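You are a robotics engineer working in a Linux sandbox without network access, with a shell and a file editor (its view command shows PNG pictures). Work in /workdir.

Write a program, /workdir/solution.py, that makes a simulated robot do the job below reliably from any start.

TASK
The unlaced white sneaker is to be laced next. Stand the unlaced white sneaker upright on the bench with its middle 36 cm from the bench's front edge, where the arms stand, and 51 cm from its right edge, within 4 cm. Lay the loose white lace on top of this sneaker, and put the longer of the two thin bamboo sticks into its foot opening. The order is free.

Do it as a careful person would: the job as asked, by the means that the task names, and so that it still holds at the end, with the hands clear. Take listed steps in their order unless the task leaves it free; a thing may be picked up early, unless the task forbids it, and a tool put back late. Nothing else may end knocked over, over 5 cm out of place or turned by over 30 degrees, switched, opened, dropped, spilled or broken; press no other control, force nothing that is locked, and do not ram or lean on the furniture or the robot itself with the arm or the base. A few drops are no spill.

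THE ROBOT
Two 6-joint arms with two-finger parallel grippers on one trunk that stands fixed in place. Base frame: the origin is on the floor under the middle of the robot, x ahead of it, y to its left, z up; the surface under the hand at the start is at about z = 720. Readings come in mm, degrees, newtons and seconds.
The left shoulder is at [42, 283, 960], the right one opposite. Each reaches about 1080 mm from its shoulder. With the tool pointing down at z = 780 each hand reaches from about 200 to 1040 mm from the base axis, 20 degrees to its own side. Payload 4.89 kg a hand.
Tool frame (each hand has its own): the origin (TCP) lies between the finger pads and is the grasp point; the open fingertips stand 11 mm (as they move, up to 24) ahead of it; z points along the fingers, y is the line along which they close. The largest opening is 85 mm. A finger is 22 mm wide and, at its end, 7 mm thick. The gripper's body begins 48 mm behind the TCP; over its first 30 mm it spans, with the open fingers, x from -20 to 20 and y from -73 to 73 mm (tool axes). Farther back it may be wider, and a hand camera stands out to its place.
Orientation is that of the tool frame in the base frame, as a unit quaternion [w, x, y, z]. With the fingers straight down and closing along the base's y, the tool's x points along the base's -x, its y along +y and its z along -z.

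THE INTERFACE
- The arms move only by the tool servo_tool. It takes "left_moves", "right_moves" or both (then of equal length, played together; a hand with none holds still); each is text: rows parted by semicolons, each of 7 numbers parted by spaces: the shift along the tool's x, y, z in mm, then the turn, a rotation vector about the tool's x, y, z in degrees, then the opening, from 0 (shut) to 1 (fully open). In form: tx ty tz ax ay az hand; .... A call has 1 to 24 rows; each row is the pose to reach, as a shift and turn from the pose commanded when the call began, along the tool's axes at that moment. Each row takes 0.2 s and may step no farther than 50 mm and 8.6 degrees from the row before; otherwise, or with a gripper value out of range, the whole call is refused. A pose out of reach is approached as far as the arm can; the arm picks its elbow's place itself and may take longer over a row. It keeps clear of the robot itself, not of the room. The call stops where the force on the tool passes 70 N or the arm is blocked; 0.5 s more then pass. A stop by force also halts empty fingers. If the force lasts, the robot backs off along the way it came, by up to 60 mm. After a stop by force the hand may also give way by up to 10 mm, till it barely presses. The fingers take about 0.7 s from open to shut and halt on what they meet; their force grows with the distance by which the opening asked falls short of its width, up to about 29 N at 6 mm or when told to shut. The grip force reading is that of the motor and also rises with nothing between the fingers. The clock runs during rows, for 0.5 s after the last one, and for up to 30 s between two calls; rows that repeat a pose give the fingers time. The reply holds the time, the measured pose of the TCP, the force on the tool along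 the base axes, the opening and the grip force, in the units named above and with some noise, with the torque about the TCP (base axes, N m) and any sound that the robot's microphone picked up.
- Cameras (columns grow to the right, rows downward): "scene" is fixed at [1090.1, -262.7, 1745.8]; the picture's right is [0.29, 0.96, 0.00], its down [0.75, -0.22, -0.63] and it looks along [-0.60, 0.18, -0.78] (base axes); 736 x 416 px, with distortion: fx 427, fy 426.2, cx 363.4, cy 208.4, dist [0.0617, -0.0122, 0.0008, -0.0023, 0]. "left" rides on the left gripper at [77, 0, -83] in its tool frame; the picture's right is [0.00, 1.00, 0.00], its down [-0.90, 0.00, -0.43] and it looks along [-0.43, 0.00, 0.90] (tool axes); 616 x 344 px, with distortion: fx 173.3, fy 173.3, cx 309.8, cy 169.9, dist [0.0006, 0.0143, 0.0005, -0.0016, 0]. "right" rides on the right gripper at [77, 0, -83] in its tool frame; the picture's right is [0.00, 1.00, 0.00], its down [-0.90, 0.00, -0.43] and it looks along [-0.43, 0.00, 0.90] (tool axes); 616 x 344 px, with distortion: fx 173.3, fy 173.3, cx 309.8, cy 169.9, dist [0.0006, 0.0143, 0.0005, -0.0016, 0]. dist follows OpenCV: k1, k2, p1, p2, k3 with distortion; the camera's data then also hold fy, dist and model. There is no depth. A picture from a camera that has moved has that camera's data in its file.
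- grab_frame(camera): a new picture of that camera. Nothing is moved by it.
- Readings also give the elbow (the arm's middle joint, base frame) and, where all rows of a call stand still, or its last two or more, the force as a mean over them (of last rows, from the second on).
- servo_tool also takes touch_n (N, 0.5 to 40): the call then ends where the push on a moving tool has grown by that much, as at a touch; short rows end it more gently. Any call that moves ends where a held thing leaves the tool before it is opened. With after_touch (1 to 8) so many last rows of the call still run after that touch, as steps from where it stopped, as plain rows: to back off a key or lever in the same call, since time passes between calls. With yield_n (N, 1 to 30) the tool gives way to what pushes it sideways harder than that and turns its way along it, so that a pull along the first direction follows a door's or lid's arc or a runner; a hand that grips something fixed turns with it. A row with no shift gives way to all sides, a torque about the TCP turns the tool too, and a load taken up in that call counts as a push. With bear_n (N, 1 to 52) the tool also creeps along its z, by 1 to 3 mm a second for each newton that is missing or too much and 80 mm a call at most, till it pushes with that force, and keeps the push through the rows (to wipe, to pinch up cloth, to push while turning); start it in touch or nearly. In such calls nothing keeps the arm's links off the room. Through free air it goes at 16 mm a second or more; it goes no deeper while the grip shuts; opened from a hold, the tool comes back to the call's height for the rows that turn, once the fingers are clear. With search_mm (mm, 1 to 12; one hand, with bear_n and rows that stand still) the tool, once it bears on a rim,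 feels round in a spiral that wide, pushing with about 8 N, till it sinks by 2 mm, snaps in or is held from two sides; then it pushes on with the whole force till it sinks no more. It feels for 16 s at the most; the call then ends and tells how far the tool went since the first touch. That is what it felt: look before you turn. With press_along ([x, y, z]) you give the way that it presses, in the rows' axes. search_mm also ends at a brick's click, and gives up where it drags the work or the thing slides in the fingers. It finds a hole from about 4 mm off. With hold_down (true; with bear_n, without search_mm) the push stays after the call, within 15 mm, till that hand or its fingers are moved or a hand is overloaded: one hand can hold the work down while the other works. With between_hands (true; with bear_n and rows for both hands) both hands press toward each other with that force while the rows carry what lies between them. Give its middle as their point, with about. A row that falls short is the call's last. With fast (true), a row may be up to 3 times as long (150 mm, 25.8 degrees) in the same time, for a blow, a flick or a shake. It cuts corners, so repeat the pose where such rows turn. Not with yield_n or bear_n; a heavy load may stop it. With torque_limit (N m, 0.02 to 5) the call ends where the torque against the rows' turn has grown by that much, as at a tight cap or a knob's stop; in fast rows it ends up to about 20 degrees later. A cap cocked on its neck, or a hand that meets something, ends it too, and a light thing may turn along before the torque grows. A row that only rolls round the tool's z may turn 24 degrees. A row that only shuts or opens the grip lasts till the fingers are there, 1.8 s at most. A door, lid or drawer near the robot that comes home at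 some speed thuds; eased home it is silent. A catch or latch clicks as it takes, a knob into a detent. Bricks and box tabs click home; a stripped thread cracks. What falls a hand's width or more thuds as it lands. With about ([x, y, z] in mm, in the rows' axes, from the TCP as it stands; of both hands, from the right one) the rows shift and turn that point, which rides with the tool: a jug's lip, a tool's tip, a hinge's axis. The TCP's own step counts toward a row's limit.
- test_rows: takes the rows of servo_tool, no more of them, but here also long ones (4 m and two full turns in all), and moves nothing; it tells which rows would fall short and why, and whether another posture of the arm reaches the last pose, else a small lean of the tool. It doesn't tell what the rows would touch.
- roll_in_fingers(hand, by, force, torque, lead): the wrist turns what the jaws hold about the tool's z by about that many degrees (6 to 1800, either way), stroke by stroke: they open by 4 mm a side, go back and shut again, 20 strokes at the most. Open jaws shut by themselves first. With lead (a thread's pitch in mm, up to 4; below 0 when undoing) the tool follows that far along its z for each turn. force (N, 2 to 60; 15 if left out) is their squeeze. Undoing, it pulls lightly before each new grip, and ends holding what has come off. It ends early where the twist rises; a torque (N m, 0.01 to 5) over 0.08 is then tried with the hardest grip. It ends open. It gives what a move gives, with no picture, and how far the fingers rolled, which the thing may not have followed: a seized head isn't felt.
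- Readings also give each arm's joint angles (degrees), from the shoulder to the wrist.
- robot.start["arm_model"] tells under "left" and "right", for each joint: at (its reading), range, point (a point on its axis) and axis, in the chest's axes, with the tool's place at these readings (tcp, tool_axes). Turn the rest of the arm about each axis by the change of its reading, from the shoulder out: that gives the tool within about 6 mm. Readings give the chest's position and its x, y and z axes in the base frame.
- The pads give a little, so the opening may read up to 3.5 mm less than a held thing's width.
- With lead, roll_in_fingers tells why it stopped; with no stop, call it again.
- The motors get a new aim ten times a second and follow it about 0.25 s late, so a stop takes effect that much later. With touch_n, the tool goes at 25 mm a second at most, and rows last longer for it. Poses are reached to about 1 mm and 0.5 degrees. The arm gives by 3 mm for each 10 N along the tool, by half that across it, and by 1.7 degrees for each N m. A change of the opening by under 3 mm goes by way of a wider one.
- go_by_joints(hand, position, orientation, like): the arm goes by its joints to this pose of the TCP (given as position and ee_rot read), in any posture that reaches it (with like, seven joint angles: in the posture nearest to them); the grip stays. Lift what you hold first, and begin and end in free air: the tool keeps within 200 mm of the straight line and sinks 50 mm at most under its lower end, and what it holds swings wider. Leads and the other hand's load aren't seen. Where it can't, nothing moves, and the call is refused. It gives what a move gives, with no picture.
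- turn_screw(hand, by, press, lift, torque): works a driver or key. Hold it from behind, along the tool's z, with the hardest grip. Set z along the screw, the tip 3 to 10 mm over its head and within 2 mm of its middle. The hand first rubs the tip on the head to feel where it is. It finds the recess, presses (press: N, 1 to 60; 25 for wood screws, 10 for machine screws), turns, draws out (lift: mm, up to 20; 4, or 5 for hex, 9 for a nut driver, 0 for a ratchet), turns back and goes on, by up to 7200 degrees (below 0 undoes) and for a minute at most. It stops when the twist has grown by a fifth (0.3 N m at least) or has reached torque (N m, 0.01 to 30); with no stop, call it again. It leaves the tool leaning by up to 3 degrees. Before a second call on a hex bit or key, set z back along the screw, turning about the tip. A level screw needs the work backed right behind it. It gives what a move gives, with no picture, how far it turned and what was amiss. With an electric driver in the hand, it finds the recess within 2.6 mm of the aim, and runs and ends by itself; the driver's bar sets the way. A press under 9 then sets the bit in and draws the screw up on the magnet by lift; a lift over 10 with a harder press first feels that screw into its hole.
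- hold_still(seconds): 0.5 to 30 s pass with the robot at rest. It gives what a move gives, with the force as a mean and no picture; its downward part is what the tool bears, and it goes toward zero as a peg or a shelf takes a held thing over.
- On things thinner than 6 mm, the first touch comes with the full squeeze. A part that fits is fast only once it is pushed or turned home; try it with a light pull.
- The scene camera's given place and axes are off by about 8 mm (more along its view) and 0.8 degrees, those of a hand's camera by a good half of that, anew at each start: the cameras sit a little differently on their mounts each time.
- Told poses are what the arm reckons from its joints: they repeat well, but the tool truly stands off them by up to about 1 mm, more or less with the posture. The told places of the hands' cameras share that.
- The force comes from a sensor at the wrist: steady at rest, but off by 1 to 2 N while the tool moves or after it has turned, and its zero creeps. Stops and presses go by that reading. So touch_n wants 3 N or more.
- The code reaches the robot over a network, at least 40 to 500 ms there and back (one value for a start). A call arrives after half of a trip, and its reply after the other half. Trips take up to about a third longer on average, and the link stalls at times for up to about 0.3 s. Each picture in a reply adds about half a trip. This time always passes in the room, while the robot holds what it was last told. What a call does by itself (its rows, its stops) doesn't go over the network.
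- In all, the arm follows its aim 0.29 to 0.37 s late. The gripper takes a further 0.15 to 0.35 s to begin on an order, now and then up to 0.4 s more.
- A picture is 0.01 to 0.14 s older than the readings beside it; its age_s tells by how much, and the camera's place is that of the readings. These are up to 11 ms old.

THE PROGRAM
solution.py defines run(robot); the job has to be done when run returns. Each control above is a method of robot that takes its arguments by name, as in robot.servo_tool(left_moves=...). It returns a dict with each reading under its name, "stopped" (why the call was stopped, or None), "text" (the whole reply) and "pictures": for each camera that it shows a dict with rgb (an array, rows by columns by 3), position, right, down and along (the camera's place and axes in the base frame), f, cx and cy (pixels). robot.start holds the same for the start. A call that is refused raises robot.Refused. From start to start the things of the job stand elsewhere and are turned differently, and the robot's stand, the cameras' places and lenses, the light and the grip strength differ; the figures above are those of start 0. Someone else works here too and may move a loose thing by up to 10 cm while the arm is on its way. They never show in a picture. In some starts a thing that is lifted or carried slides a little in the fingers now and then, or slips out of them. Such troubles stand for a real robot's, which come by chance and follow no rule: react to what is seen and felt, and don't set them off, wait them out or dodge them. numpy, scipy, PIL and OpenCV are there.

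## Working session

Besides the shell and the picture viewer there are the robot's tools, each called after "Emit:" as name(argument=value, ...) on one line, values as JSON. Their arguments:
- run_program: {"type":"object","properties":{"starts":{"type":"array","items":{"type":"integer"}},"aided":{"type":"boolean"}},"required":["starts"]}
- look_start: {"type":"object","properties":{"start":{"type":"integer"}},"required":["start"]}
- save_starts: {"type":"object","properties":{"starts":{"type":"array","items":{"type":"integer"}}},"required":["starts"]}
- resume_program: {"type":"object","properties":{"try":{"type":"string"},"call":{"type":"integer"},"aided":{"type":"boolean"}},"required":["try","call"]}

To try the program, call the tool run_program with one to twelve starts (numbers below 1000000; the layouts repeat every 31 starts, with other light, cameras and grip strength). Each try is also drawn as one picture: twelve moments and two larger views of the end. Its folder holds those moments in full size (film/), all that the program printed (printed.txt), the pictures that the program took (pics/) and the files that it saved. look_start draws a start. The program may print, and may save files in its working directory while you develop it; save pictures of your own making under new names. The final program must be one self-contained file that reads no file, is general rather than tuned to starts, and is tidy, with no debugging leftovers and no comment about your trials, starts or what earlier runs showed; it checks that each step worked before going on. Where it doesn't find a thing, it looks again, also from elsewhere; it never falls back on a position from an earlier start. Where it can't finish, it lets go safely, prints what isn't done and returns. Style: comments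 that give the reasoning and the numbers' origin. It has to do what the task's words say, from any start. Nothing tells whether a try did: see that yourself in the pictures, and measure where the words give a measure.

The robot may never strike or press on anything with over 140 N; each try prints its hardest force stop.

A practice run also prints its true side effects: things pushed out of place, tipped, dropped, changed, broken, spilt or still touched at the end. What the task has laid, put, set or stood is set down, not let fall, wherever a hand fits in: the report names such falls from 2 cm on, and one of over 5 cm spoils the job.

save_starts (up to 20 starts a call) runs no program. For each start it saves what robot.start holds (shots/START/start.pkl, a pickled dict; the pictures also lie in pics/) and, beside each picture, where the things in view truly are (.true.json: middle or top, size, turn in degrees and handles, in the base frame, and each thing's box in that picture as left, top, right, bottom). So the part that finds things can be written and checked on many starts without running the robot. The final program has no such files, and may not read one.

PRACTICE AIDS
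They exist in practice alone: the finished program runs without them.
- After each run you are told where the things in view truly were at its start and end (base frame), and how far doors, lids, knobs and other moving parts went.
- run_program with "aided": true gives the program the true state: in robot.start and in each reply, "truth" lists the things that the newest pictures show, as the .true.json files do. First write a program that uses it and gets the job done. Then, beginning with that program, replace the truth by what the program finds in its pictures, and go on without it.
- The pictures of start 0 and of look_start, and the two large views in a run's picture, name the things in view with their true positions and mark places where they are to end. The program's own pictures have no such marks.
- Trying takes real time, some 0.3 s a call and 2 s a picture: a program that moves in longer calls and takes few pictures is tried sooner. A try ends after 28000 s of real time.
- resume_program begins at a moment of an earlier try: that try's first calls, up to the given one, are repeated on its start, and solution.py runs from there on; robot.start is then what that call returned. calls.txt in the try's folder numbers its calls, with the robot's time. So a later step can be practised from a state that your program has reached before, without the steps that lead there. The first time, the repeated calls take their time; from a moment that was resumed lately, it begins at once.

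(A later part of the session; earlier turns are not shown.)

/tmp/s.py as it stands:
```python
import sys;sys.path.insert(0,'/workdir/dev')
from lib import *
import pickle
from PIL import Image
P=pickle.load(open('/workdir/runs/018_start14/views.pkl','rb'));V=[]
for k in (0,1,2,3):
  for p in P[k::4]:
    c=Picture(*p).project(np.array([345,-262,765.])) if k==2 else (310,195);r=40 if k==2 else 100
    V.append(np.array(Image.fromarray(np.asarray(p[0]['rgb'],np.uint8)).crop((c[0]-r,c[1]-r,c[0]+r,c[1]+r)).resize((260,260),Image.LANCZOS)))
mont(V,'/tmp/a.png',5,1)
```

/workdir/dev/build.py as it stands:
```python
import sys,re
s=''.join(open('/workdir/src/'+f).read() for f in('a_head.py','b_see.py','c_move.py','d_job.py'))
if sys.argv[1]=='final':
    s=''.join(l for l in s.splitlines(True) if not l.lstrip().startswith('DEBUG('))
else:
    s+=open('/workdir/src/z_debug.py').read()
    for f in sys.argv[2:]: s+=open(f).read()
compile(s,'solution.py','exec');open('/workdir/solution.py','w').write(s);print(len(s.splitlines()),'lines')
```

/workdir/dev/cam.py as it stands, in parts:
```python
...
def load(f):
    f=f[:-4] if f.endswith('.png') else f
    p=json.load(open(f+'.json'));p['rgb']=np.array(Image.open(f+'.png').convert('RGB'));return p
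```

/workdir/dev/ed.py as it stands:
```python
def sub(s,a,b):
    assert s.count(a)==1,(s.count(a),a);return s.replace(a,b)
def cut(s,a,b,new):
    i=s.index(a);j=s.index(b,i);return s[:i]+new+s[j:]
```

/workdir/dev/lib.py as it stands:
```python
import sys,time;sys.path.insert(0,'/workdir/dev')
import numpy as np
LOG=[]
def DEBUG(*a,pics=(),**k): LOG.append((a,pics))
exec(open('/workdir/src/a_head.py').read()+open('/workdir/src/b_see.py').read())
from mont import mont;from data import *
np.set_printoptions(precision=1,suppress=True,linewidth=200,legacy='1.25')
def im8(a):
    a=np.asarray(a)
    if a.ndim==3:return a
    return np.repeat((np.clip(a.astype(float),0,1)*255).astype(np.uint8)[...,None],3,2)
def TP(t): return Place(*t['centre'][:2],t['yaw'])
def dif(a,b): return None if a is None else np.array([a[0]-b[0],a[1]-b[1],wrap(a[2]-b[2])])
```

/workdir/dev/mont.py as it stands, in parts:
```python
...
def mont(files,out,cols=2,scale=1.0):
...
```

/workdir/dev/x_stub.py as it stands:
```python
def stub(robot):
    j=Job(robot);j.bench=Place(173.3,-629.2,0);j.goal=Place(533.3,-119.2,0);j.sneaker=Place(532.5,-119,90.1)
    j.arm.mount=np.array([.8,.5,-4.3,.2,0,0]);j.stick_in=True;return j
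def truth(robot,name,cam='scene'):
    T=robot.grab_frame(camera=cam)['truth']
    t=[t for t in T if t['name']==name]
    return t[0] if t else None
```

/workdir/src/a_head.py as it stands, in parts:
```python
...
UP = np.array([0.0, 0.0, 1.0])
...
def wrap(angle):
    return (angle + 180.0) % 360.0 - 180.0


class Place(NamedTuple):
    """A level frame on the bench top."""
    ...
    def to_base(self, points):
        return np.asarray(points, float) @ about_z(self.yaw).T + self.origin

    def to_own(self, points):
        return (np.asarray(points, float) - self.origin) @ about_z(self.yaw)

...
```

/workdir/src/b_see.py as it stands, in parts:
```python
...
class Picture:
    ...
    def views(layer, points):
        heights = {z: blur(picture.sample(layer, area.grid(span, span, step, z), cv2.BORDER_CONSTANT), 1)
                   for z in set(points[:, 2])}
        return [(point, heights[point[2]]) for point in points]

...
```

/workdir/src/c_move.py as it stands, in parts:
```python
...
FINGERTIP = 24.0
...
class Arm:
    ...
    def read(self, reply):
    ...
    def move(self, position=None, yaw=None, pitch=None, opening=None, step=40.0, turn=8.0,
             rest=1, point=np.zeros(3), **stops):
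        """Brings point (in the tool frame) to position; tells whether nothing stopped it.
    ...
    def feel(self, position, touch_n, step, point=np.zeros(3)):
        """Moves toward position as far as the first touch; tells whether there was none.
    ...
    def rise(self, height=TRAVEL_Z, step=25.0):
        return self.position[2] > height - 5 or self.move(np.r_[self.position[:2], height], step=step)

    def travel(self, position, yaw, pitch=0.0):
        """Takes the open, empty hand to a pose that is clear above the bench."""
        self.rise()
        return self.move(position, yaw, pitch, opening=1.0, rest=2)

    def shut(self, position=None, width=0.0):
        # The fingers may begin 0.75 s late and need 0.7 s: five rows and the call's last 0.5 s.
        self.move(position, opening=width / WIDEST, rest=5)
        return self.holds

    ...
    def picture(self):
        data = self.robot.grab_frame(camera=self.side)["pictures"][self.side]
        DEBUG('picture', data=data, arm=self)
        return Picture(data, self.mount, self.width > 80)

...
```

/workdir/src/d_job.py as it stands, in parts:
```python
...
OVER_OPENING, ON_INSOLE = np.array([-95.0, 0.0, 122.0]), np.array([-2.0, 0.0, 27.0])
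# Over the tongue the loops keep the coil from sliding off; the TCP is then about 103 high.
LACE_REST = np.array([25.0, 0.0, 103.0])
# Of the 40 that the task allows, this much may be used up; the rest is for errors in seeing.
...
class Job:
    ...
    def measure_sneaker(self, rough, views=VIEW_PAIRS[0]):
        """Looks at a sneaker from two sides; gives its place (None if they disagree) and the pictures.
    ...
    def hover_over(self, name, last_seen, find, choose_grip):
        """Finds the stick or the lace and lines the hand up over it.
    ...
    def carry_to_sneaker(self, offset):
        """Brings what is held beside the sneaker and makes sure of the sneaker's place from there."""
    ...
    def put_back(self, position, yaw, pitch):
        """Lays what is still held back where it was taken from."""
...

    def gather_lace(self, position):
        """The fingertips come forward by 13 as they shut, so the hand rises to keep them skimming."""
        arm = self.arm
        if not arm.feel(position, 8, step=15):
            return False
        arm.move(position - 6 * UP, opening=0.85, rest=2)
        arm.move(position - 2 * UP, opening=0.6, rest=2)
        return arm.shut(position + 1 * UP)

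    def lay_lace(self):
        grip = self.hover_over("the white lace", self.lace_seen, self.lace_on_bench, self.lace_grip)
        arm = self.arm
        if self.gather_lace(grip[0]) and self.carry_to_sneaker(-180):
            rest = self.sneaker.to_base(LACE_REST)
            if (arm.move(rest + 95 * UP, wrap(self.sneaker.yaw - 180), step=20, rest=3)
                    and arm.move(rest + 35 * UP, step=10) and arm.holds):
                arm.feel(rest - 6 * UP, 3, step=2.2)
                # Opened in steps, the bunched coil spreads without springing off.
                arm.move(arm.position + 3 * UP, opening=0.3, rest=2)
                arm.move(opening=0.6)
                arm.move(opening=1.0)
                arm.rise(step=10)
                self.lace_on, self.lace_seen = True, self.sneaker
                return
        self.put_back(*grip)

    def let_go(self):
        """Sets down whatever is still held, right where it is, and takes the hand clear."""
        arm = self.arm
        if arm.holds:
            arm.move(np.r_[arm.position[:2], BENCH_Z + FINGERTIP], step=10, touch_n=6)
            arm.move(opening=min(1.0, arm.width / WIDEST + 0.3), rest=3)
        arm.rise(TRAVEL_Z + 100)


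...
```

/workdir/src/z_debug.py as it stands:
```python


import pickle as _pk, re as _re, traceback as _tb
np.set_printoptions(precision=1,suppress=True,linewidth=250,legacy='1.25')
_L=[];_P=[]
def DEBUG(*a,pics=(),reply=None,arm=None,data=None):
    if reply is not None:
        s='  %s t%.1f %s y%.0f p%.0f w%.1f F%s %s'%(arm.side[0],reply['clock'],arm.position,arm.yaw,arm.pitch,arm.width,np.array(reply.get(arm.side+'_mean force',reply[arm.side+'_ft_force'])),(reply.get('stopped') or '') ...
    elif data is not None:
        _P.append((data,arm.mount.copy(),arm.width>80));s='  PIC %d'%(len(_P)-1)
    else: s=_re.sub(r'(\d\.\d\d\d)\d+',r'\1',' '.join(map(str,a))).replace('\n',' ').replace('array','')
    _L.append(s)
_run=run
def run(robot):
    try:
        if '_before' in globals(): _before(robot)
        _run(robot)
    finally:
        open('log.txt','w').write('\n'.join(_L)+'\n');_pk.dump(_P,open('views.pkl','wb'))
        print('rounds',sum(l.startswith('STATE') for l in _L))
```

View /tmp/a.png

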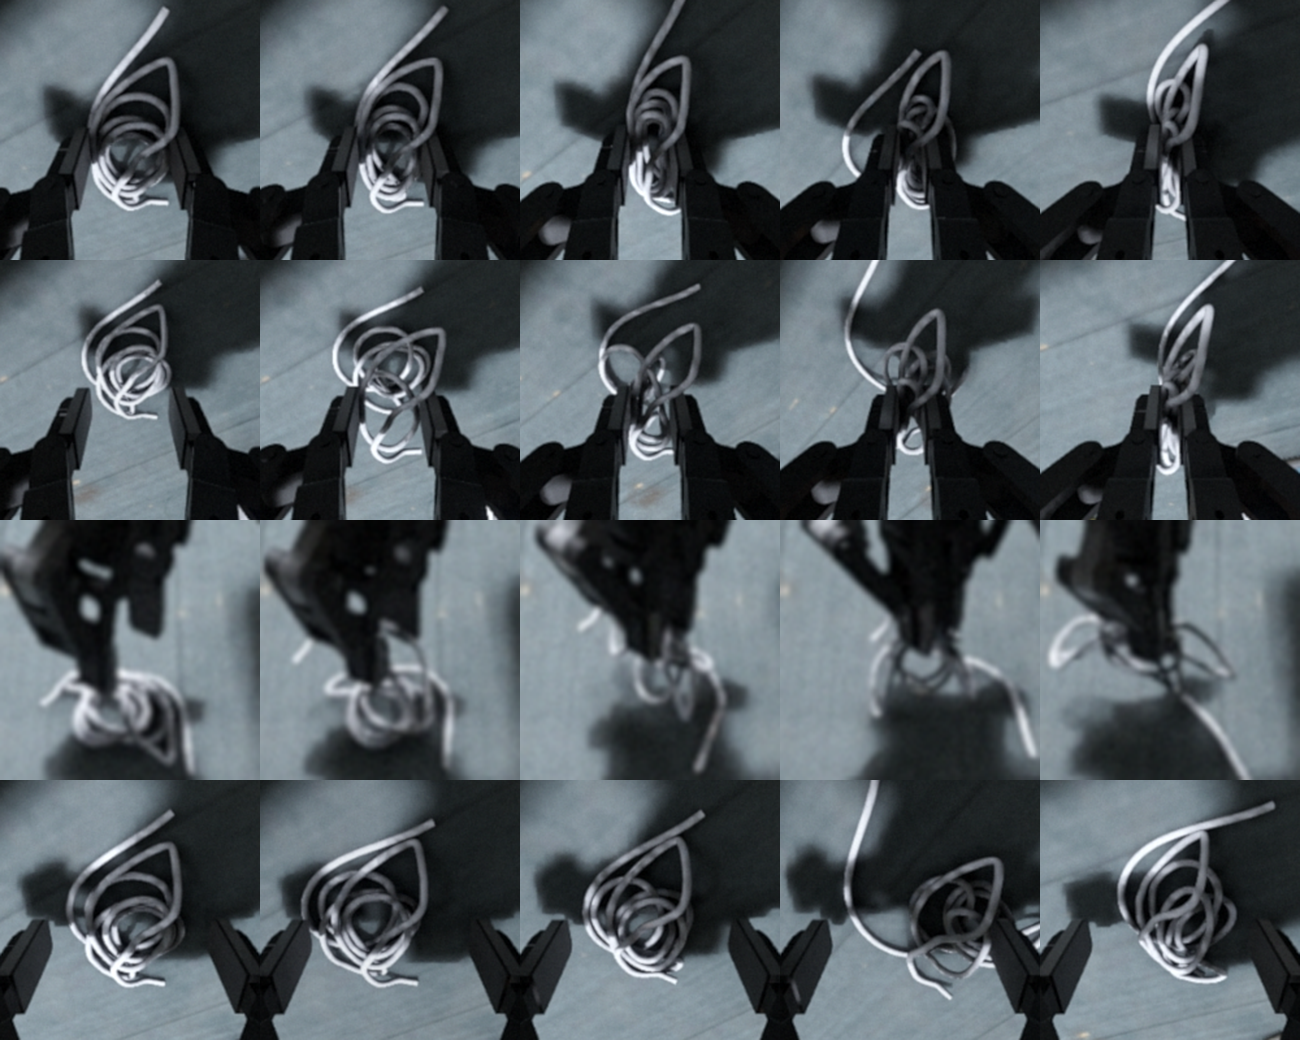

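```bash
cd /workdir && for s in 3 4 6 7 8 9 13 14 41; do echo -n "$s: "; awk '/STATE.*\["the lace/{p=1} p' runs/017_start$s/log.txt | grep -A1 "w5[01]\." | head -2 | cut -d'[' -f2- | cut -c14-70 | tr '\n' ' '; echo; done; cat > dev/x_lace.py <<'E'
def gather(arm,p):
    arm.move(p,step=15)
    arm.move(p - 7 * UP, opening=0.85, rest=2)
    arm.move(rest=3,bear_n=6)
    arm.move(opening=0.0,rest=6,bear_n=6)
def _run(robot):
    j=stub(robot);arm=j.arm;o=j.idle
    o.travel(np.array([330.,-20,900]),90.,50.)
    for w in range(5):
        p,yaw,pitch=j.hover_over("lace", Place(351,-257), j.lace_on_bench, j.lace_grip)
        del _P[-2:]
        gather(arm,p);arm.picture()
        arm.move(p+80*UP,step=10,rest=2);arm.picture();o.picture()
        t=truth(robot,'white lace','right')
        print(w,arm.width,(np.array([t['centre']]+t['corners'])-arm.position)@arm.axes)
        arm.move(p+2*UP,step=10);arm.move(opening=.3);arm.move(opening=.6);arm.move(opening=1.0);arm.picture()
E
python3 dev/build.py dev dev/x_stub.py dev/x_lace.py
```

```text
3:   744.5] y-30 p15 w51.2 F[-0.1  0.2  1.3]    747.8] y-30 p15 w8.3 F[-0.8  0.1  4.2]  
4:   743.2] y-30 p-0 w51.6 F[-0.1  0.   4.4]    747.4] y-30 p-0 w7.6 F[-1.3 -2.   8.3]  
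6:   742.7] y-30 p-0 w51.5 F[-0.1 -0.2  4.1]    747.1] y-30 p0 w8.1 F[-0.4 -0.9  9.5]  
7:   742. ] y-30 p0 w51.6 F[0.  0.3 1.7]    746.3] y-30 p0 w9.2 F[0.2 0.1 1.5]  
8:   742.7] y-30 p-0 w51.2 F[ 0.7 -0.2  2.6]    747.5] y-30 p-0 w9.3 F[ 0.5 -0.3  4.6]  
9:   743.8] y-30 p0 w51.6 F[-0.8 -0.2  3.2]    747.6] y-30 p0 w6.8 F[-2.  -1.3 11.4]  
13:   743.2] y-30 p0 w51.2 F[-0.1 -0.2  4.3]    747.5] y-30 p0 w7.5 F[-0.8 -0.8  9. ]  
14:   742.6] y-30 p-0 w51.5 F[ 0.2 -0.7  3.9]    746.8] y-30 p-0 w8.8 F[-0.3 -0.6  6.1]  
41:   742.7] y-30 p-0 w51.3 F[ 0.2 -0.6  2. ]    746.4] y-30 p0 w8.1 F[ 0.2 -1.5  5.1]  
1069 lines
```

Emit:
resume_program(try="017_start14", call=73, aided=true)

```text
start 14: the program ran to its end; ended at 302 s after 115 calls; force stops 2, the hardest at 70 N; side effects: none; picture: runs/019_start14/film.png
truly, at the start (base frame, mm): unlaced white sneaker middle [339.0, 28.0, 773.0], turned -139.0 degrees; workbench top [535.0, -20.0, 720.0], turned -90.0 degrees; white lace middle [351.0, -257.0, 727.0]; bamboo lacing stick middle [570.0, 125.0, 722.0], turned 65.0 degrees; striped lace middle [679.0, 297.0, 750.0]; white sneaker middle [691.0, 245.0, 773.0], turned -54.0 degrees; shoe cleaner spray trigger middle [509.0, -531.0, 900.0], turned to -0.0 degrees (shut 0.0, open 20.0); blue palm brush middle [849.0, 232.0, 735.0], turned -65.0 degrees; sponge middle [550.0, -450.0, 736.0]; brown dusting brush middle [705.0, -385.0, 737.0], turned -2.0 degrees; cream polishing rag middle [722.0, -133.0, 726.0], its own corners [[643.0, -107.0, 723.0], [645.0, -108.0, 729.0], [794.0, -97.0, 729.0], [792.0, -94.0, 723.0]], 55% lying open; black canvas shoe middle [818.0, 60.0, 764.0], turned -6.0 degrees; black lace middle [881.0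, 161.0, 742.0]; shoe cleaner spray middle [520.0, -560.0, 832.0], turned -70.0 degrees
truly, at the end (base frame, mm): unlaced white sneaker middle [532.0, -120.0, 773.0], turned 89.0 degrees; workbench top [535.0, -20.0, 720.0], turned -90.0 degrees; white lace middle [357.0, -255.0, 727.0]; bamboo lacing stick middle [532.0, -193.0, 792.0], turned 90.0 degrees; sponge middle [550.0, -450.0, 736.0]; shoe cleaner spray trigger middle [509.0, -531.0, 900.0], turned to -0.0 degrees (shut 0.0, open 20.0); shoe cleaner spray middle [520.0, -560.0, 832.0], turned -70.0 degrees; brown dusting brush middle [705.0, -385.0, 737.0], turned -2.0 degrees; pale buffing brush middle [645.0, -510.0, 737.0], turned -95.0 degrees; cream polishing rag middle [722.0, -133.0, 726.0], its own corners [[643.0, -107.0, 723.0], [645.0, -108.0, 729.0], [794.0, -97.0, 729.0], [792.0, -94.0, 723.0]], 55% lying open; black polishing brush middle [720.0, -515.0, 737.0], turned -86.0 degrees
truly, parts that move: shoe cleaner spray trigger turns from 0 (shut) to 20 (open) degrees: -0 at the start, -0 to -0 on the way, -0 at the end
0 9.9 [[ -3.1  -0.1  15.2]
 [-64.3  11.8  21.2]
 [ 81.3 -11.3  19.2]
 [ 81.3 -11.3  19.2]
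 [-54.4  -3.1  21.2]]
1 10.4 [[ -3.9  -0.1  16.2]
 [-59.9  14.1  19. ]
 [ 55.1  14.4   6.3]
 [ 66.3 -39.2  32.5]
 [-59.9  14.1  19. ]]
2 10.9 [[ -4.   -0.2  17.9]
 [-54.8  10.8  20.4]
 [ 76.4 -11.2  29.6]
 [ 76.4 -11.2  29.6]
 [-50.3   0.6  26.5]]
3 9.6 [[ -0.9   0.3  16.9]
 [-48.6  10.5  25.9]
 [ 80.4  -5.9  27. ]
 [ 80.4  -5.9  27. ]
 [-53.   -5.5  28.8]]
4 9.9 [[ -0.2   0.3  16.3]
 [-59.7  10.5  29.4]
 [ 78.3  -3.4  35.3]
 [ 78.3  -3.4  35.3]
 [-48.9  -3.9  24.3]]
rounds 0
```

```bash
cd /workdir && sed -i 's/018_/019_/;s/765\./795./' /tmp/s.py && python3 /tmp/s.py; grep "^  r" runs/019_start14/log.txt | sed -n '6,11p' | cut -c1-160
```

```text
  r t158.6 [ 348.6 -255.6  744.2] y-30 p-0 w85.1 F[-6.6 11.9  4.6] 
  r t160.0 [ 348.5 -255.7  737.1] y-30 p-0 w72.3 F[-6.6 11.9  4.7] 
  r t161.7 [ 348.3 -255.7  736.3] y-30 p-0 w72.3 F[-6.4 11.9  4.6] 
  r t164.9 [ 348.5 -255.3  744.4] y-30 p0 w9.9 F[-7.6 11.5 12.1] 
  r t168.2 [ 348.3 -255.4  823.2] y-30 p0 w9.9 F[-6.5 12.   3.7] 
  r t171.7 [ 349.6 -255.6  746.1] y-30 p-0 w9.9 F[-6.6 11.7  4.2] 
```

View /tmp/a.png

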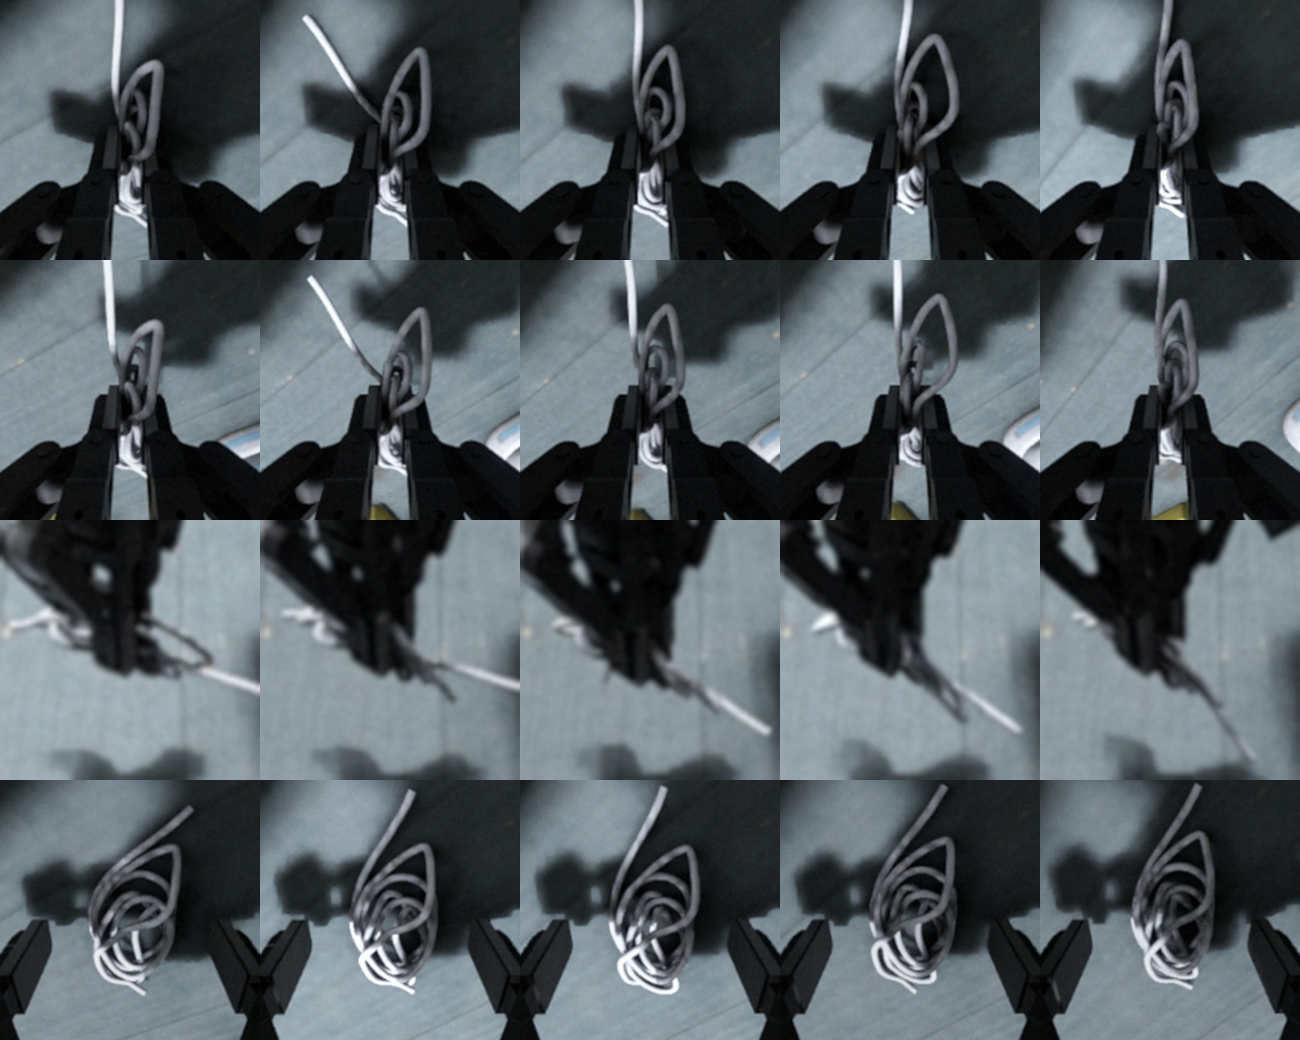

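```bash
cd /workdir && grep "^  r" runs/019_start14/log.txt | grep -A1 "w7[12]\.\|stopped" | cut -c1-175
```

```text
  r t160.0 [ 348.5 -255.7  737.1] y-30 p-0 w72.3 F[-6.6 11.9  4.7] 
  r t161.7 [ 348.3 -255.7  736.3] y-30 p-0 w72.3 F[-6.4 11.9  4.6] 
  r t164.9 [ 348.5 -255.3  744.4] y-30 p0 w9.9 F[-7.6 11.5 12.1] 
--
  r t192.3 [ 348.3 -254.6  737.3] y-40 p0 w72.0 F[-7.3 12.9  4.9] 
  r t194.0 [ 348.5 -254.6  736.3] y-40 p-0 w72.0 F[-7.1 12.9  4.6] 
  r t196.3 [ 349.7 -254.5  744.4] y-40 p0 w10.9 F[-9.7 13.9 19.6] stopped in row 7 (right hand): the force on the tool passed its limit at 70 N (the readings are from after th
  r t199.4 [ 348.1 -254.4  824.2] y-40 p0 w10.4 F[-7.3 13.1  3.9] 
--
  r t221.9 [ 349.5 -252.9  736.8] y-40 p0 w72.3 F[-7.2 13.2  4.7] 
  r t223.6 [ 349.4 -252.8  736. ] y-40 p0 w72.3 F[-7.2 13.2  4.4] 
  r t226.8 [ 350.4 -252.4  744.5] y-40 p0 w11.5 F[-8.7 13.7 15.2] 
--
  r t254.0 [ 353.6 -255.2  736.7] y-40 p0 w72.8 F[-7.2 13.1  4.8] 
  r t255.7 [ 353.6 -255.2  736.6] y-40 p0 w72.8 F[-7.1 13.   4.7] 
  r t257.1 [ 353.9 -255.   744.3] y-40 p0 w25.9 F[-8.2 11.3  3.1] stopped in row 1 (right hand): the force on the tool passed its limit at 70 N (the readings are from after th
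  r t260.7 [ 354.1 -254.7  823.9] y-40 p0 w9.6 F[-7.6 13.   4. ] 
--
  r t285.2 [ 355.4 -255.3  737.3] y-50 p0 w72.8 F[-7.9 13.8  5. ] 
  r t286.9 [ 355.3 -255.3  736.4] y-50 p0 w72.8 F[-8.2 13.8  5. ] 
  r t290.1 [ 354.9 -255.1  744.5] y-50 p-0 w9.9 F[-9.3 13.6  9.9] 
```

```bash
cd /workdir && cat > /tmp/e.py <<'E'
import sys;sys.path.insert(0,'dev')
from ed import *
s=open('src/d_job.py').read()
s=cut(s,"    def gather_lace","    def let_go",'''    def gather_lace(self, position):
        """Sweeps the whole coil together; a turn left hanging would pull it off the sneaker.

        The fingertips come forward by 13 as they shut, most of it early. The hand follows that
        step by step, 2 short of it, so that they stay on the bench with under 10 N.
        """
        arm = self.arm
        forward = arm.axes[:, 2]
        return (arm.feel(position, 8, step=15)
                and all(arm.move(position + (13 * opening ** 3 + 2) * forward, opening=opening)
                        for opening in (0.9, 0.8, 0.7, 0.6, 0.5, 0.35))
                and arm.shut(position + 2 * forward))

    def lay_lace(self):
        grip = self.hover_over("the white lace", self.lace_seen, self.lace_on_bench, self.lace_grip)
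        arm = self.arm
        if self.gather_lace(grip[0]) and self.carry_to_sneaker(-180):
            rest, tips = self.sneaker.to_base(LACE_REST), FINGERTIP * UP
            if (arm.move(rest + 95 * UP, wrap(self.sneaker.yaw - 180), -TONGUE_SLOPE, step=20, rest=3, point=tips)
                    and arm.move(rest + 30 * UP, step=10, point=tips) and arm.holds):
                arm.feel(rest - 6 * UP, 3, step=2.2, point=tips)
                # Opened in steps, the bunched coil spreads without springing off.
                position = arm.position + 2 * UP
                for opening in (0.25, 0.4, 0.6, 1.0):
                    arm.move(position, opening=opening)
                arm.rise(step=10)
                self.lace_on, self.lace_seen = True, self.sneaker
                return
        self.put_back(*grip)

''')
s=sub(s,'''# Over the tongue the loops keep the coil from sliding off; the TCP is then about 103 high.
LACE_REST = np.array([25.0, 0.0, 103.0])''','''# On the middle of the tongue the loops keep the coil from sliding off.
LACE_REST, TONGUE_SLOPE = np.array([25.0, 0.0, 77.0]), 18.0''')
open('src/d_job.py','w').write(s)
E
python3 /tmp/e.py; cat > dev/x_lace.py <<'E'
def _run(robot):
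    j=stub(robot);arm=j.arm
    for w in range(6):
        j.lay_lace()
        n=len(_P);j.measure_sneaker(j.sneaker);_K.extend(_P[n:])
        t=truth(robot,'white lace','right');s=truth(robot,'unlaced white sneaker','right');S=Place(*s['centre'][:2],s['yaw'])
        print(w,S.to_own([t['centre']]+t['corners']).round().tolist(),t['top_z']-720)
        if t['centre'][2]<785:break
        c=np.r_[S.to_own(t['centre'])[:2],0];c[2]=87-.35*c[0]+1;tips=FINGERTIP*UP
        arm.travel(S.to_base(c)+110*UP,-90,-18);arm.move(S.to_base(c),step=8,point=tips);arm.shut();arm.rise(step=12)
        p=np.array([351,-257,746.]);arm.move(p+160*UP,-30,0,step=25);arm.move(p,step=10)
        for o in (.3,.6,1):arm.move(opening=o)
    _P[:]=_K
_K=[]
E
python3 dev/build.py dev dev/x_stub.py dev/x_lace.py; cat > dev/all.py <<'E'
import sys;sys.path.insert(0,'/workdir/dev')
from lib import *
import pickle
from PIL import Image
P=pickle.load(open('/workdir/runs/'+sys.argv[1]+'/views.pkl','rb'))
mont([np.array(Image.fromarray(np.asarray(p[0]['rgb'],np.uint8)).crop((198,10,418,200)).resize((290,250),Image.LANCZOS)) for p in P],'/tmp/a.png',6,1)
E
```

```text
1071 lines
```

Emit:
resume_program(try="017_start14", call=73, aided=true)

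```text
start 14: the program ran to its end; ended at 186 s after 22 calls; force stops 0; side effects: none; picture: runs/020_start14/film.png
truly, at the start (base frame, mm): unlaced white sneaker middle [339.0, 28.0, 773.0], turned -139.0 degrees; workbench top [535.0, -20.0, 720.0], turned -90.0 degrees; white lace middle [351.0, -257.0, 727.0]; bamboo lacing stick middle [570.0, 125.0, 722.0], turned 65.0 degrees; striped lace middle [679.0, 297.0, 750.0]; white sneaker middle [691.0, 245.0, 773.0], turned -54.0 degrees; shoe cleaner spray trigger middle [509.0, -531.0, 900.0], turned to -0.0 degrees (shut 0.0, open 20.0); blue palm brush middle [849.0, 232.0, 735.0], turned -65.0 degrees; sponge middle [550.0, -450.0, 736.0]; brown dusting brush middle [705.0, -385.0, 737.0], turned -2.0 degrees; cream polishing rag middle [722.0, -133.0, 726.0], its own corners [[643.0, -107.0, 723.0], [645.0, -108.0, 729.0], [794.0, -97.0, 729.0], [792.0, -94.0, 723.0]], 55% lying open; black canvas shoe middle [818.0, 60.0, 764.0], turned -6.0 degrees; black lace middle [881.0, 161.0, 742.0]; shoe cleaner spray middle [520.0, -560.0, 832.0], turned -70.0 degrees
truly, at the end (base frame, mm): unlaced white sneaker middle [532.0, -120.0, 773.0], turned 89.0 degrees; workbench top [535.0, -20.0, 720.0], turned -90.0 degrees; white lace middle [357.0, -257.0, 727.0]; bamboo lacing stick middle [532.0, -193.0, 792.0], turned 90.0 degrees; cream polishing rag middle [722.0, -133.0, 726.0], its own corners [[643.0, -107.0, 723.0], [645.0, -108.0, 729.0], [794.0, -97.0, 729.0], [792.0, -94.0, 723.0]], 55% lying open; black canvas shoe middle [757.0, -32.0, 764.0], turned 169.0 degrees; brown dusting brush middle [705.0, -385.0, 737.0], turned -2.0 degrees; sponge middle [550.0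, -450.0, 736.0]; shoe cleaner spray trigger middle [509.0, -531.0, 900.0], turned to -0.0 degrees (shut 0.0, open 20.0); black canvas shoe middle [818.0, 60.0, 764.0], turned -6.0 degrees
truly, parts that move: shoe cleaner spray trigger turns from 0 (shut) to 20 (open) degrees: -0 at the start, -0 to -0 on the way, -0 at the end
0 [[-140.0, 173.0, 7.0], [-134.0, 112.0, 4.0], [-98.0, 230.0, 2.0], [-160.0, 211.0, 2.0], [-174.0, 146.0, 4.0]] 20.0
rounds 0
```

```bash
cd /workdir && python3 dev/all.py 020_start14; grep "^  r" runs/020_start14/log.txt | sed -n '6,24p' | cut -c1-100
```

```text
  r t158.6 [ 349.6 -255.   744.1] y-30 p-0 w85.1 F[-0.1  0.5  0.1] 
  r t159.8 [ 349.1 -254.9  734. ] y-30 p-0 w76.8 F[-1.3  0.6  4.6] 
  r t161.6 [ 349.3 -255.5  735.9] y-30 p0 w81.9 F[ 0.5  0.1 -0.3] stopped in row 2 (right hand): the
  r t164.0 [ 348.5 -255.4  910.8] y-30 p0 w68.5 F[ 0.2  0.2 -1.1] 
  r t165.3 [ 349.4 -255.4  909.8] y-30 p0 w68.5 F[ 0.3  0.1 -0.5] 
  r t173.0 [ 348.6 -255.8  744.1] y-30 p-0 w68.5 F[0.4 0.1 0.4] 
  r t174.6 [ 349.  -255.8  746.5] y-30 p-0 w32.8 F[-0.6 -0.5  5. ] 
  r t177.9 [ 349.  -257.1  907.9] y-30 p0 w34.4 F[-0.2  0.1 -0.5] 
  r t180.8 [ 644.  -207.2  940.8] y-35 p27 w85.1 F[0.1 0.6 1. ] 
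  r t184.5 [ 526.5 -133.   992.7] y35 p-17 w85.1 F[ 4.9 -5.8 -3.1] 
```

View /tmp/a.png

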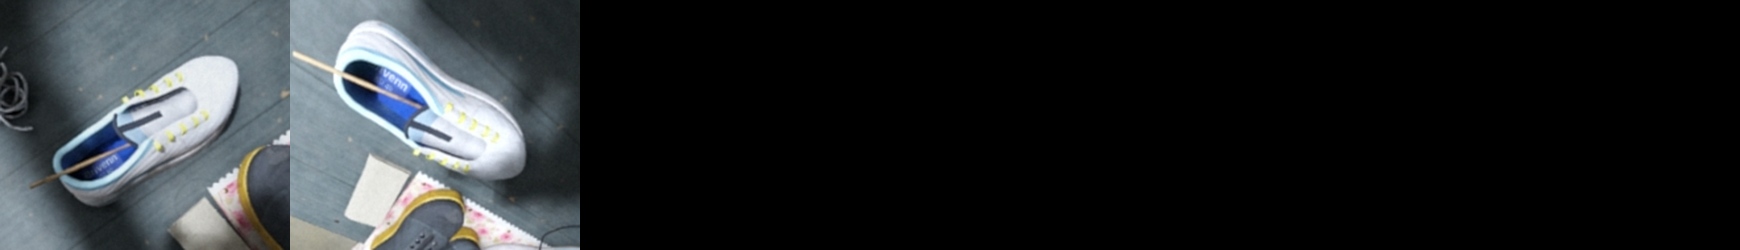

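```bash
cd /workdir && grep "stopped" runs/020_start14/log.txt
```

```text
  r t161.6 [ 349.3 -255.5  735.9] y-30 p0 w81.9 F[ 0.5  0.1 -0.3] stopped in row 2 (right hand): the held thing left the tool; the commanded pose is now the measured one
```

```bash
cd /workdir && cat > /tmp/e.py <<'E'
import sys;sys.path.insert(0,'dev')
from ed import *
s=open('src/d_job.py').read()
s=cut(s,"        The fingertips come forward by 13 as they shut, most","    def lay_lace",'''        The fingertips come forward as they shut, most of it early. The hand follows that arc step
        by step and a little late, so that they just brush the bench once they are at the coil.
        """
        arm = self.arm
        if not arm.feel(position, 8, step=15):
            return False
        for opening in (0.8, 0.7, 0.6, 0.5, 0.35):
            arm.move(position + (11 * opening ** 3 + 1) * arm.axes[:, 2], opening=opening)
        return arm.shut(position + arm.axes[:, 2])

''')
open('src/d_job.py','w').write(s)
E
python3 /tmp/e.py; python3 dev/build.py dev dev/x_stub.py dev/x_lace.py
```

```text
1071 lines
```

Emit:
resume_program(try="017_start14", call=73, aided=true)

```text
start 14: the program ran to its end; ended at 699 s after 274 calls; force stops 2, the hardest at 82 N; side effects: none; picture: runs/021_start14/film.png
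truly, at the start (base frame, mm): unlaced white sneaker middle [339.0, 28.0, 773.0], turned -139.0 degrees; workbench top [535.0, -20.0, 720.0], turned -90.0 degrees; white lace middle [351.0, -257.0, 727.0]; bamboo lacing stick middle [570.0, 125.0, 722.0], turned 65.0 degrees; striped lace middle [679.0, 297.0, 750.0]; white sneaker middle [691.0, 245.0, 773.0], turned -54.0 degrees; shoe cleaner spray trigger middle [509.0, -531.0, 900.0], turned to -0.0 degrees (shut 0.0, open 20.0); blue palm brush middle [849.0, 232.0, 735.0], turned -65.0 degrees; sponge middle [550.0, -450.0, 736.0]; brown dusting brush middle [705.0, -385.0, 737.0], turned -2.0 degrees; cream polishing rag middle [722.0, -133.0, 726.0], its own corners [[643.0, -107.0, 723.0], [645.0, -108.0, 729.0], [794.0, -97.0, 729.0], [792.0, -94.0, 723.0]], 55% lying open; black canvas shoe middle [818.0, 60.0, 764.0], turned -6.0 degrees; black lace middle [881.0, 161.0, 742.0]; shoe cleaner spray middle [520.0, -560.0, 832.0], turned -70.0 degrees
truly, at the end (base frame, mm): unlaced white sneaker middle [515.0, -123.0, 773.0], turned 95.0 degrees; workbench top [535.0, -20.0, 720.0], turned -90.0 degrees; white lace middle [344.0, -277.0, 728.0]; bamboo lacing stick middle [522.0, -192.0, 791.0], turned 96.0 degrees; cream polishing rag middle [722.0, -133.0, 726.0], its own corners [[643.0, -107.0, 723.0], [645.0, -108.0, 729.0], [794.0, -97.0, 729.0], [792.0, -94.0, 723.0]], 55% lying open; brown dusting brush middle [705.0, -385.0, 737.0], turned -2.0 degrees; black canvas shoe middle [757.0, -32.0, 764.0], turned 169.0 degrees; sponge middle [550.0, -450.0, 736.0]; shoe cleaner spray trigger middle [509.0, -531.0, 900.0], turned to -0.0 degrees (shut 0.0, open 20.0); pale buffing brush middle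 [645.0, -510.0, 737.0], turned -95.0 degrees; lid of the black polish middle [815.0, -450.0, 735.0], turned -90.0 degrees; tin of black polish middle [815.0, -450.0, 730.0], turned -90.0 degrees; black polishing brush middle [720.0, -515.0, 737.0], turned -86.0 degrees; black canvas shoe middle [818.0, 60.0, 764.0], turned -6.0 degrees; shoe cleaner spray middle [520.0, -560.0, 832.0], turned -70.0 degrees; lid of the clear polish middle [810.0, -560.0, 735.0], turned -90.0 degrees
truly, parts that move: shoe cleaner spray trigger turns from 0 (shut) to 20 (open) degrees: -0 at the start, -0 to -0 on the way, -0 at the end
0 [[24.0, -4.0, 83.0], [98.0, -13.0, 63.0], [98.0, -13.0, 63.0], [-14.0, 11.0, 93.0], [-21.0, -10.0, 96.0]] 103.0
1 [[29.0, -8.0, 84.0], [52.0, -102.0, 31.0], [86.0, 23.0, 78.0], [-11.0, 38.0, 98.0], [-25.0, -13.0, 95.0]] 108.0
2 [[33.0, -15.0, 76.0], [26.0, -69.0, 68.0], [74.0, -33.0, 59.0], [58.0, 56.0, 5.0], [-28.0, -26.0, 98.0]] 107.0
3 [[33.0, 11.0, 78.0], [77.0, -54.0, 50.0], [91.0, -29.0, 58.0], [14.0, 58.0, 81.0], [-30.0, 15.0, 98.0]] 101.0
4 [[34.0, -8.0, 88.0], [71.0, -31.0, 93.0], [98.0, -2.0, 65.0], [-23.0, 33.0, 86.0], [-47.0, -40.0, 87.0]] 116.0
5 [[-139.0, 184.0, 8.0], [-146.0, 147.0, 2.0], [-91.0, 157.0, 16.0], [-137.0, 252.0, 2.0], [-209.0, 177.0, 9.0]] 25.0
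rounds 0
```

```bash
cd /workdir && python3 dev/all.py 021_start14; grep "^  r" runs/021_start14/log.txt | sed -n '6,24p' | cut -c1-100; grep -c "left the tool" runs/021_start14/log.txt
```

```text
  r t158.7 [ 348.9 -255.9  744.5] y-30 p0 w85.1 F[0.1 0.1 0.3] 
  r t159.9 [ 348.7 -256.   737.7] y-30 p0 w68.5 F[0.2 0.3 0.5] 
  r t161.8 [ 348.8 -254.8  739.1] y-30 p0 w59.5 F[ 0.4 -0.4  1.3] 
  r t163.8 [ 348.8 -255.4  740.8] y-30 p0 w50.9 F[0.2 0.7 1.8] 
  r t165.5 [ 348.  -255.2  742.3] y-30 p0 w41.6 F[1.  0.6 5. ] 
  r t167.1 [ 348.5 -255.2  743.8] y-30 p0 w29.1 F[-2.1  0.3  9.9] 
  r t170.0 [ 348.2 -254.9  744. ] y-30 p0 w12.5 F[-3.4  0.5 13.6] 
  r t173.4 [ 348.6 -255.4  906.6] y-30 p0 w11.5 F[ 0.4  0.1 -1. ] 
  r t176.3 [ 432.8 -181.4  926.7] y-90 p-0 w10.4 F[-3.8  4.9  1.6] 
  r t179.5 [533.4 -86.8 915.2] y-90 p-18 w10.4 F[-4.1  4.6  1.4] 
  r t181.9 [533.8 -87.8 850.4] y-90 p-18 w10.4 F[-4.4  4.4  1.7] 
  r t186.0 [533.9 -87.6 818.8] y-90 p-18 w10.4 F[-0.1  0.3  1.3] stopped in row 17 (right hand): the
  r t187.3 [533.9 -87.5 818.8] y-90 p-18 w10.4 F[-0.4  0.3  1.4] stopped in row 3 (right hand): the 
  r t189.2 [534.  -87.4 821. ] y-90 p-18 w21.6 F[ 0.3  0.5 -0.3] 
  r t191.1 [534.2 -87.4 820.7] y-90 p-18 w34.4 F[ 0.   0.2 -0.1] 
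  r t193.0 [533.7 -87.2 820.9] y-90 p-18 w51.5 F[-0.4  0.3  0.1] 
  r t194.9 [533.7 -87.8 820.8] y-90 p-18 w85.1 F[-0.1  0.4  0.3] 
  r t197.8 [533.1 -88.3 910. ] y-90 p-18 w85.1 F[-0.1  0.2 -0.4] 
  r t200.8 [ 645.1 -207.1  940.9] y-35 p27 w85.1 F[ 4.3 -4.  -0.6] 
0
```

View /tmp/a.png

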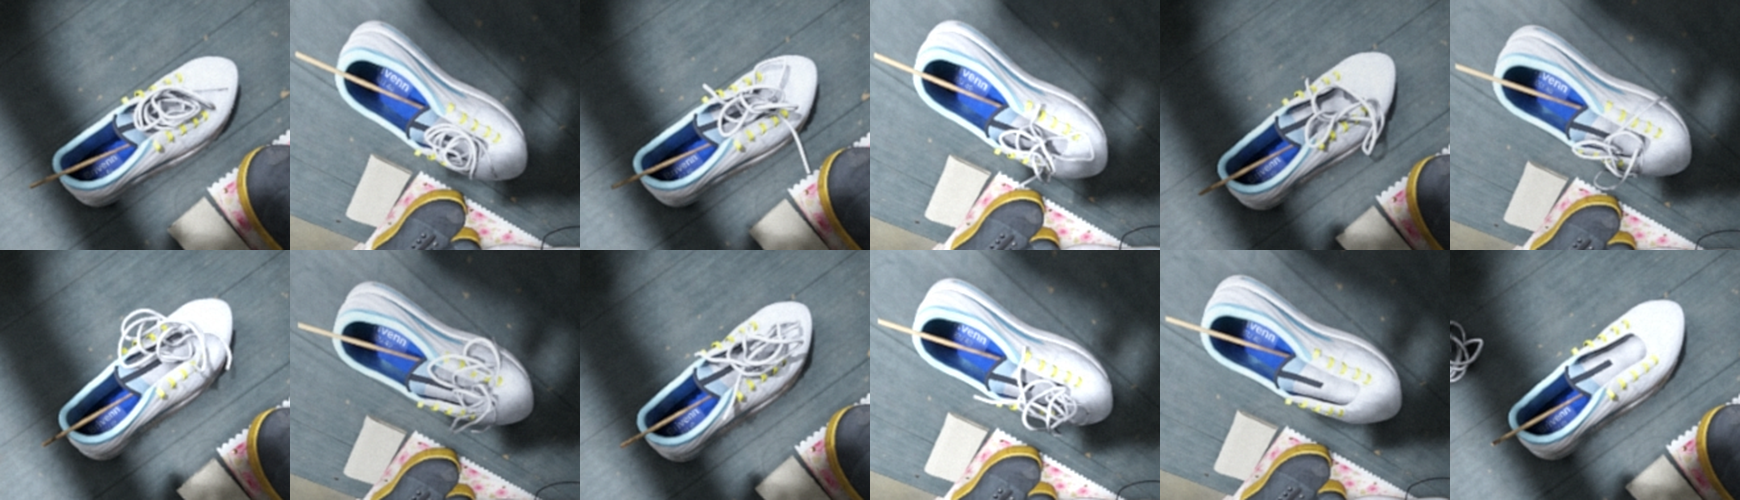

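```bash
cd /workdir && grep "^  r" runs/021_start14/log.txt | grep -B2 -A1 "passed its" | cut -c1-100; tail -32 runs/021_start14/log.txt | grep -v "^cand\|^loops"| cut -c1-140
```

```text
  r t267.6 [ 367.9 -238.3  743.4] y-30 p-0 w44.5 F[ 0.1 -0.5 17.6] 
  r t268.8 [ 367.5 -238.8  744.7] y-30 p-0 w29.6 F[-3.1  1.1 33.2] 
  r t270.7 [ 368.6 -239.   748.7] y-30 p-0 w8.3 F[-0.4  1.9 33.9] stopped in row 6 (right hand): the
  r t274.2 [ 368.9 -239.4  905.9] y-30 p-0 w8.3 F[ 0.6 -0.2 -0.7] 
--
  r t469.9 [ 344.1 -273.5  744. ] y-70 p0 w44.5 F[-7.2 -1.4 22.5] 
  r t471.1 [ 344.1 -273.4  745.3] y-70 p0 w32.8 F[-10.8  -3.6  31.7] 
  r t472.9 [ 347.8 -272.9  746.9] y-70 p0 w6.4 F[-13.6  -4.1  45.3] stopped in row 6 (right hand): t
  r t476.3 [ 346.3 -273.5  907.6] y-70 p-0 w6.4 F[ 0.3  0.3 -1.3] 
GRIP 29.364 [ 340.4 -278.2  744. ] -20.0 0.0
  r t648.1 [ 341.2 -276.7  909.1] y-20 p-0 w84.8 F[ 5.3 -5.5 -2.1] 
  r t649.5 [ 339.7 -279.   864.2] y-20 p-0 w84.8 F[ 4.6 -4.7 -1.5] 
  PIC 34
lace 0.356 3340.0
GRIP 27.132 [ 344.1 -279.5  744. ] 140.0 0.0
  r t655.0 [ 344.8 -278.9  863.9] y140 p0 w84.8 F[ 14.6 -17.1  -7.7] 
  r t660.9 [ 343.6 -279.   744.4] y140 p0 w84.8 F[-0.1 -0.1  0.6] 
  r t662.2 [ 343.8 -280.6  738.9] y140 p0 w68.8 F[-1.2 -0.4  8.1] 
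  r t664.1 [ 344.5 -280.1  740.8] y140 p-0 w60.8 F[-1.1 -3.3 13.3] 
  r t665.3 [ 344.4 -279.7  741.8] y140 p0 w53.1 F[-2.5 -4.5 18.2] 
  r t666.6 [ 343.5 -280.1  743.4] y140 p0 w44.5 F[-2.8 -7.3 22.2] 
  r t668.5 [ 343.2 -279.6  744.3] y140 p-0 w32.0 F[-5.8 -8.1 27.6] 
  r t671.5 [ 345.3 -278.5  744.9] y140 p-0 w10.4 F[-8.  -8.5 35.2] 
  r t674.9 [ 344.2 -278.1  899.8] y140 p0 w9.9 F[-0.1  0.1 -0.7] 
  r t676.1 [ 344.3 -278.1  910.1] y140 p0 w9.9 F[-0.3 -0.1 -1. ] 
  r t677.4 [ 344.6 -280.1  910.1] y140 p-0 w9.9 F[-0.1  0.3 -0.3] 
  r t685.1 [ 343.8 -279.3  747.4] y140 p-0 w8.8 F[-0.2 -0.8  3.2] stopped in row 18 (right hand): the force on the tool changed by as much a
  r t686.2 [ 343.9 -279.3  747.5] y140 p-0 w8.8 F[-0.2 -0.1  2.9] stopped in row 2 (right hand): the force on the tool changed by as much as
  r t687.9 [ 343.7 -279.3  747. ] y140 p-0 w33.9 F[-0.1 -0.2  0.8] 
  r t690.3 [ 343.6 -279.3  909.8] y140 p-0 w33.9 F[ 0.1 -0.2 -0.6] 
  r t694.4 [ 512.5 -136.3  993.6] y35 p-17 w85.1 F[-5.4  7.3  2.9] 
  PIC 35
  r t698.1 [ 629.5 -210.5  941.1] y-35 p27 w85.1 F[-10.1  13.8   6.7] 
  PIC 36
MEASURE [Place(x=514.782, y=-123.457, yaw=95.433), Place(x=515.655, y=-122.433, yaw=95.413)]
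```

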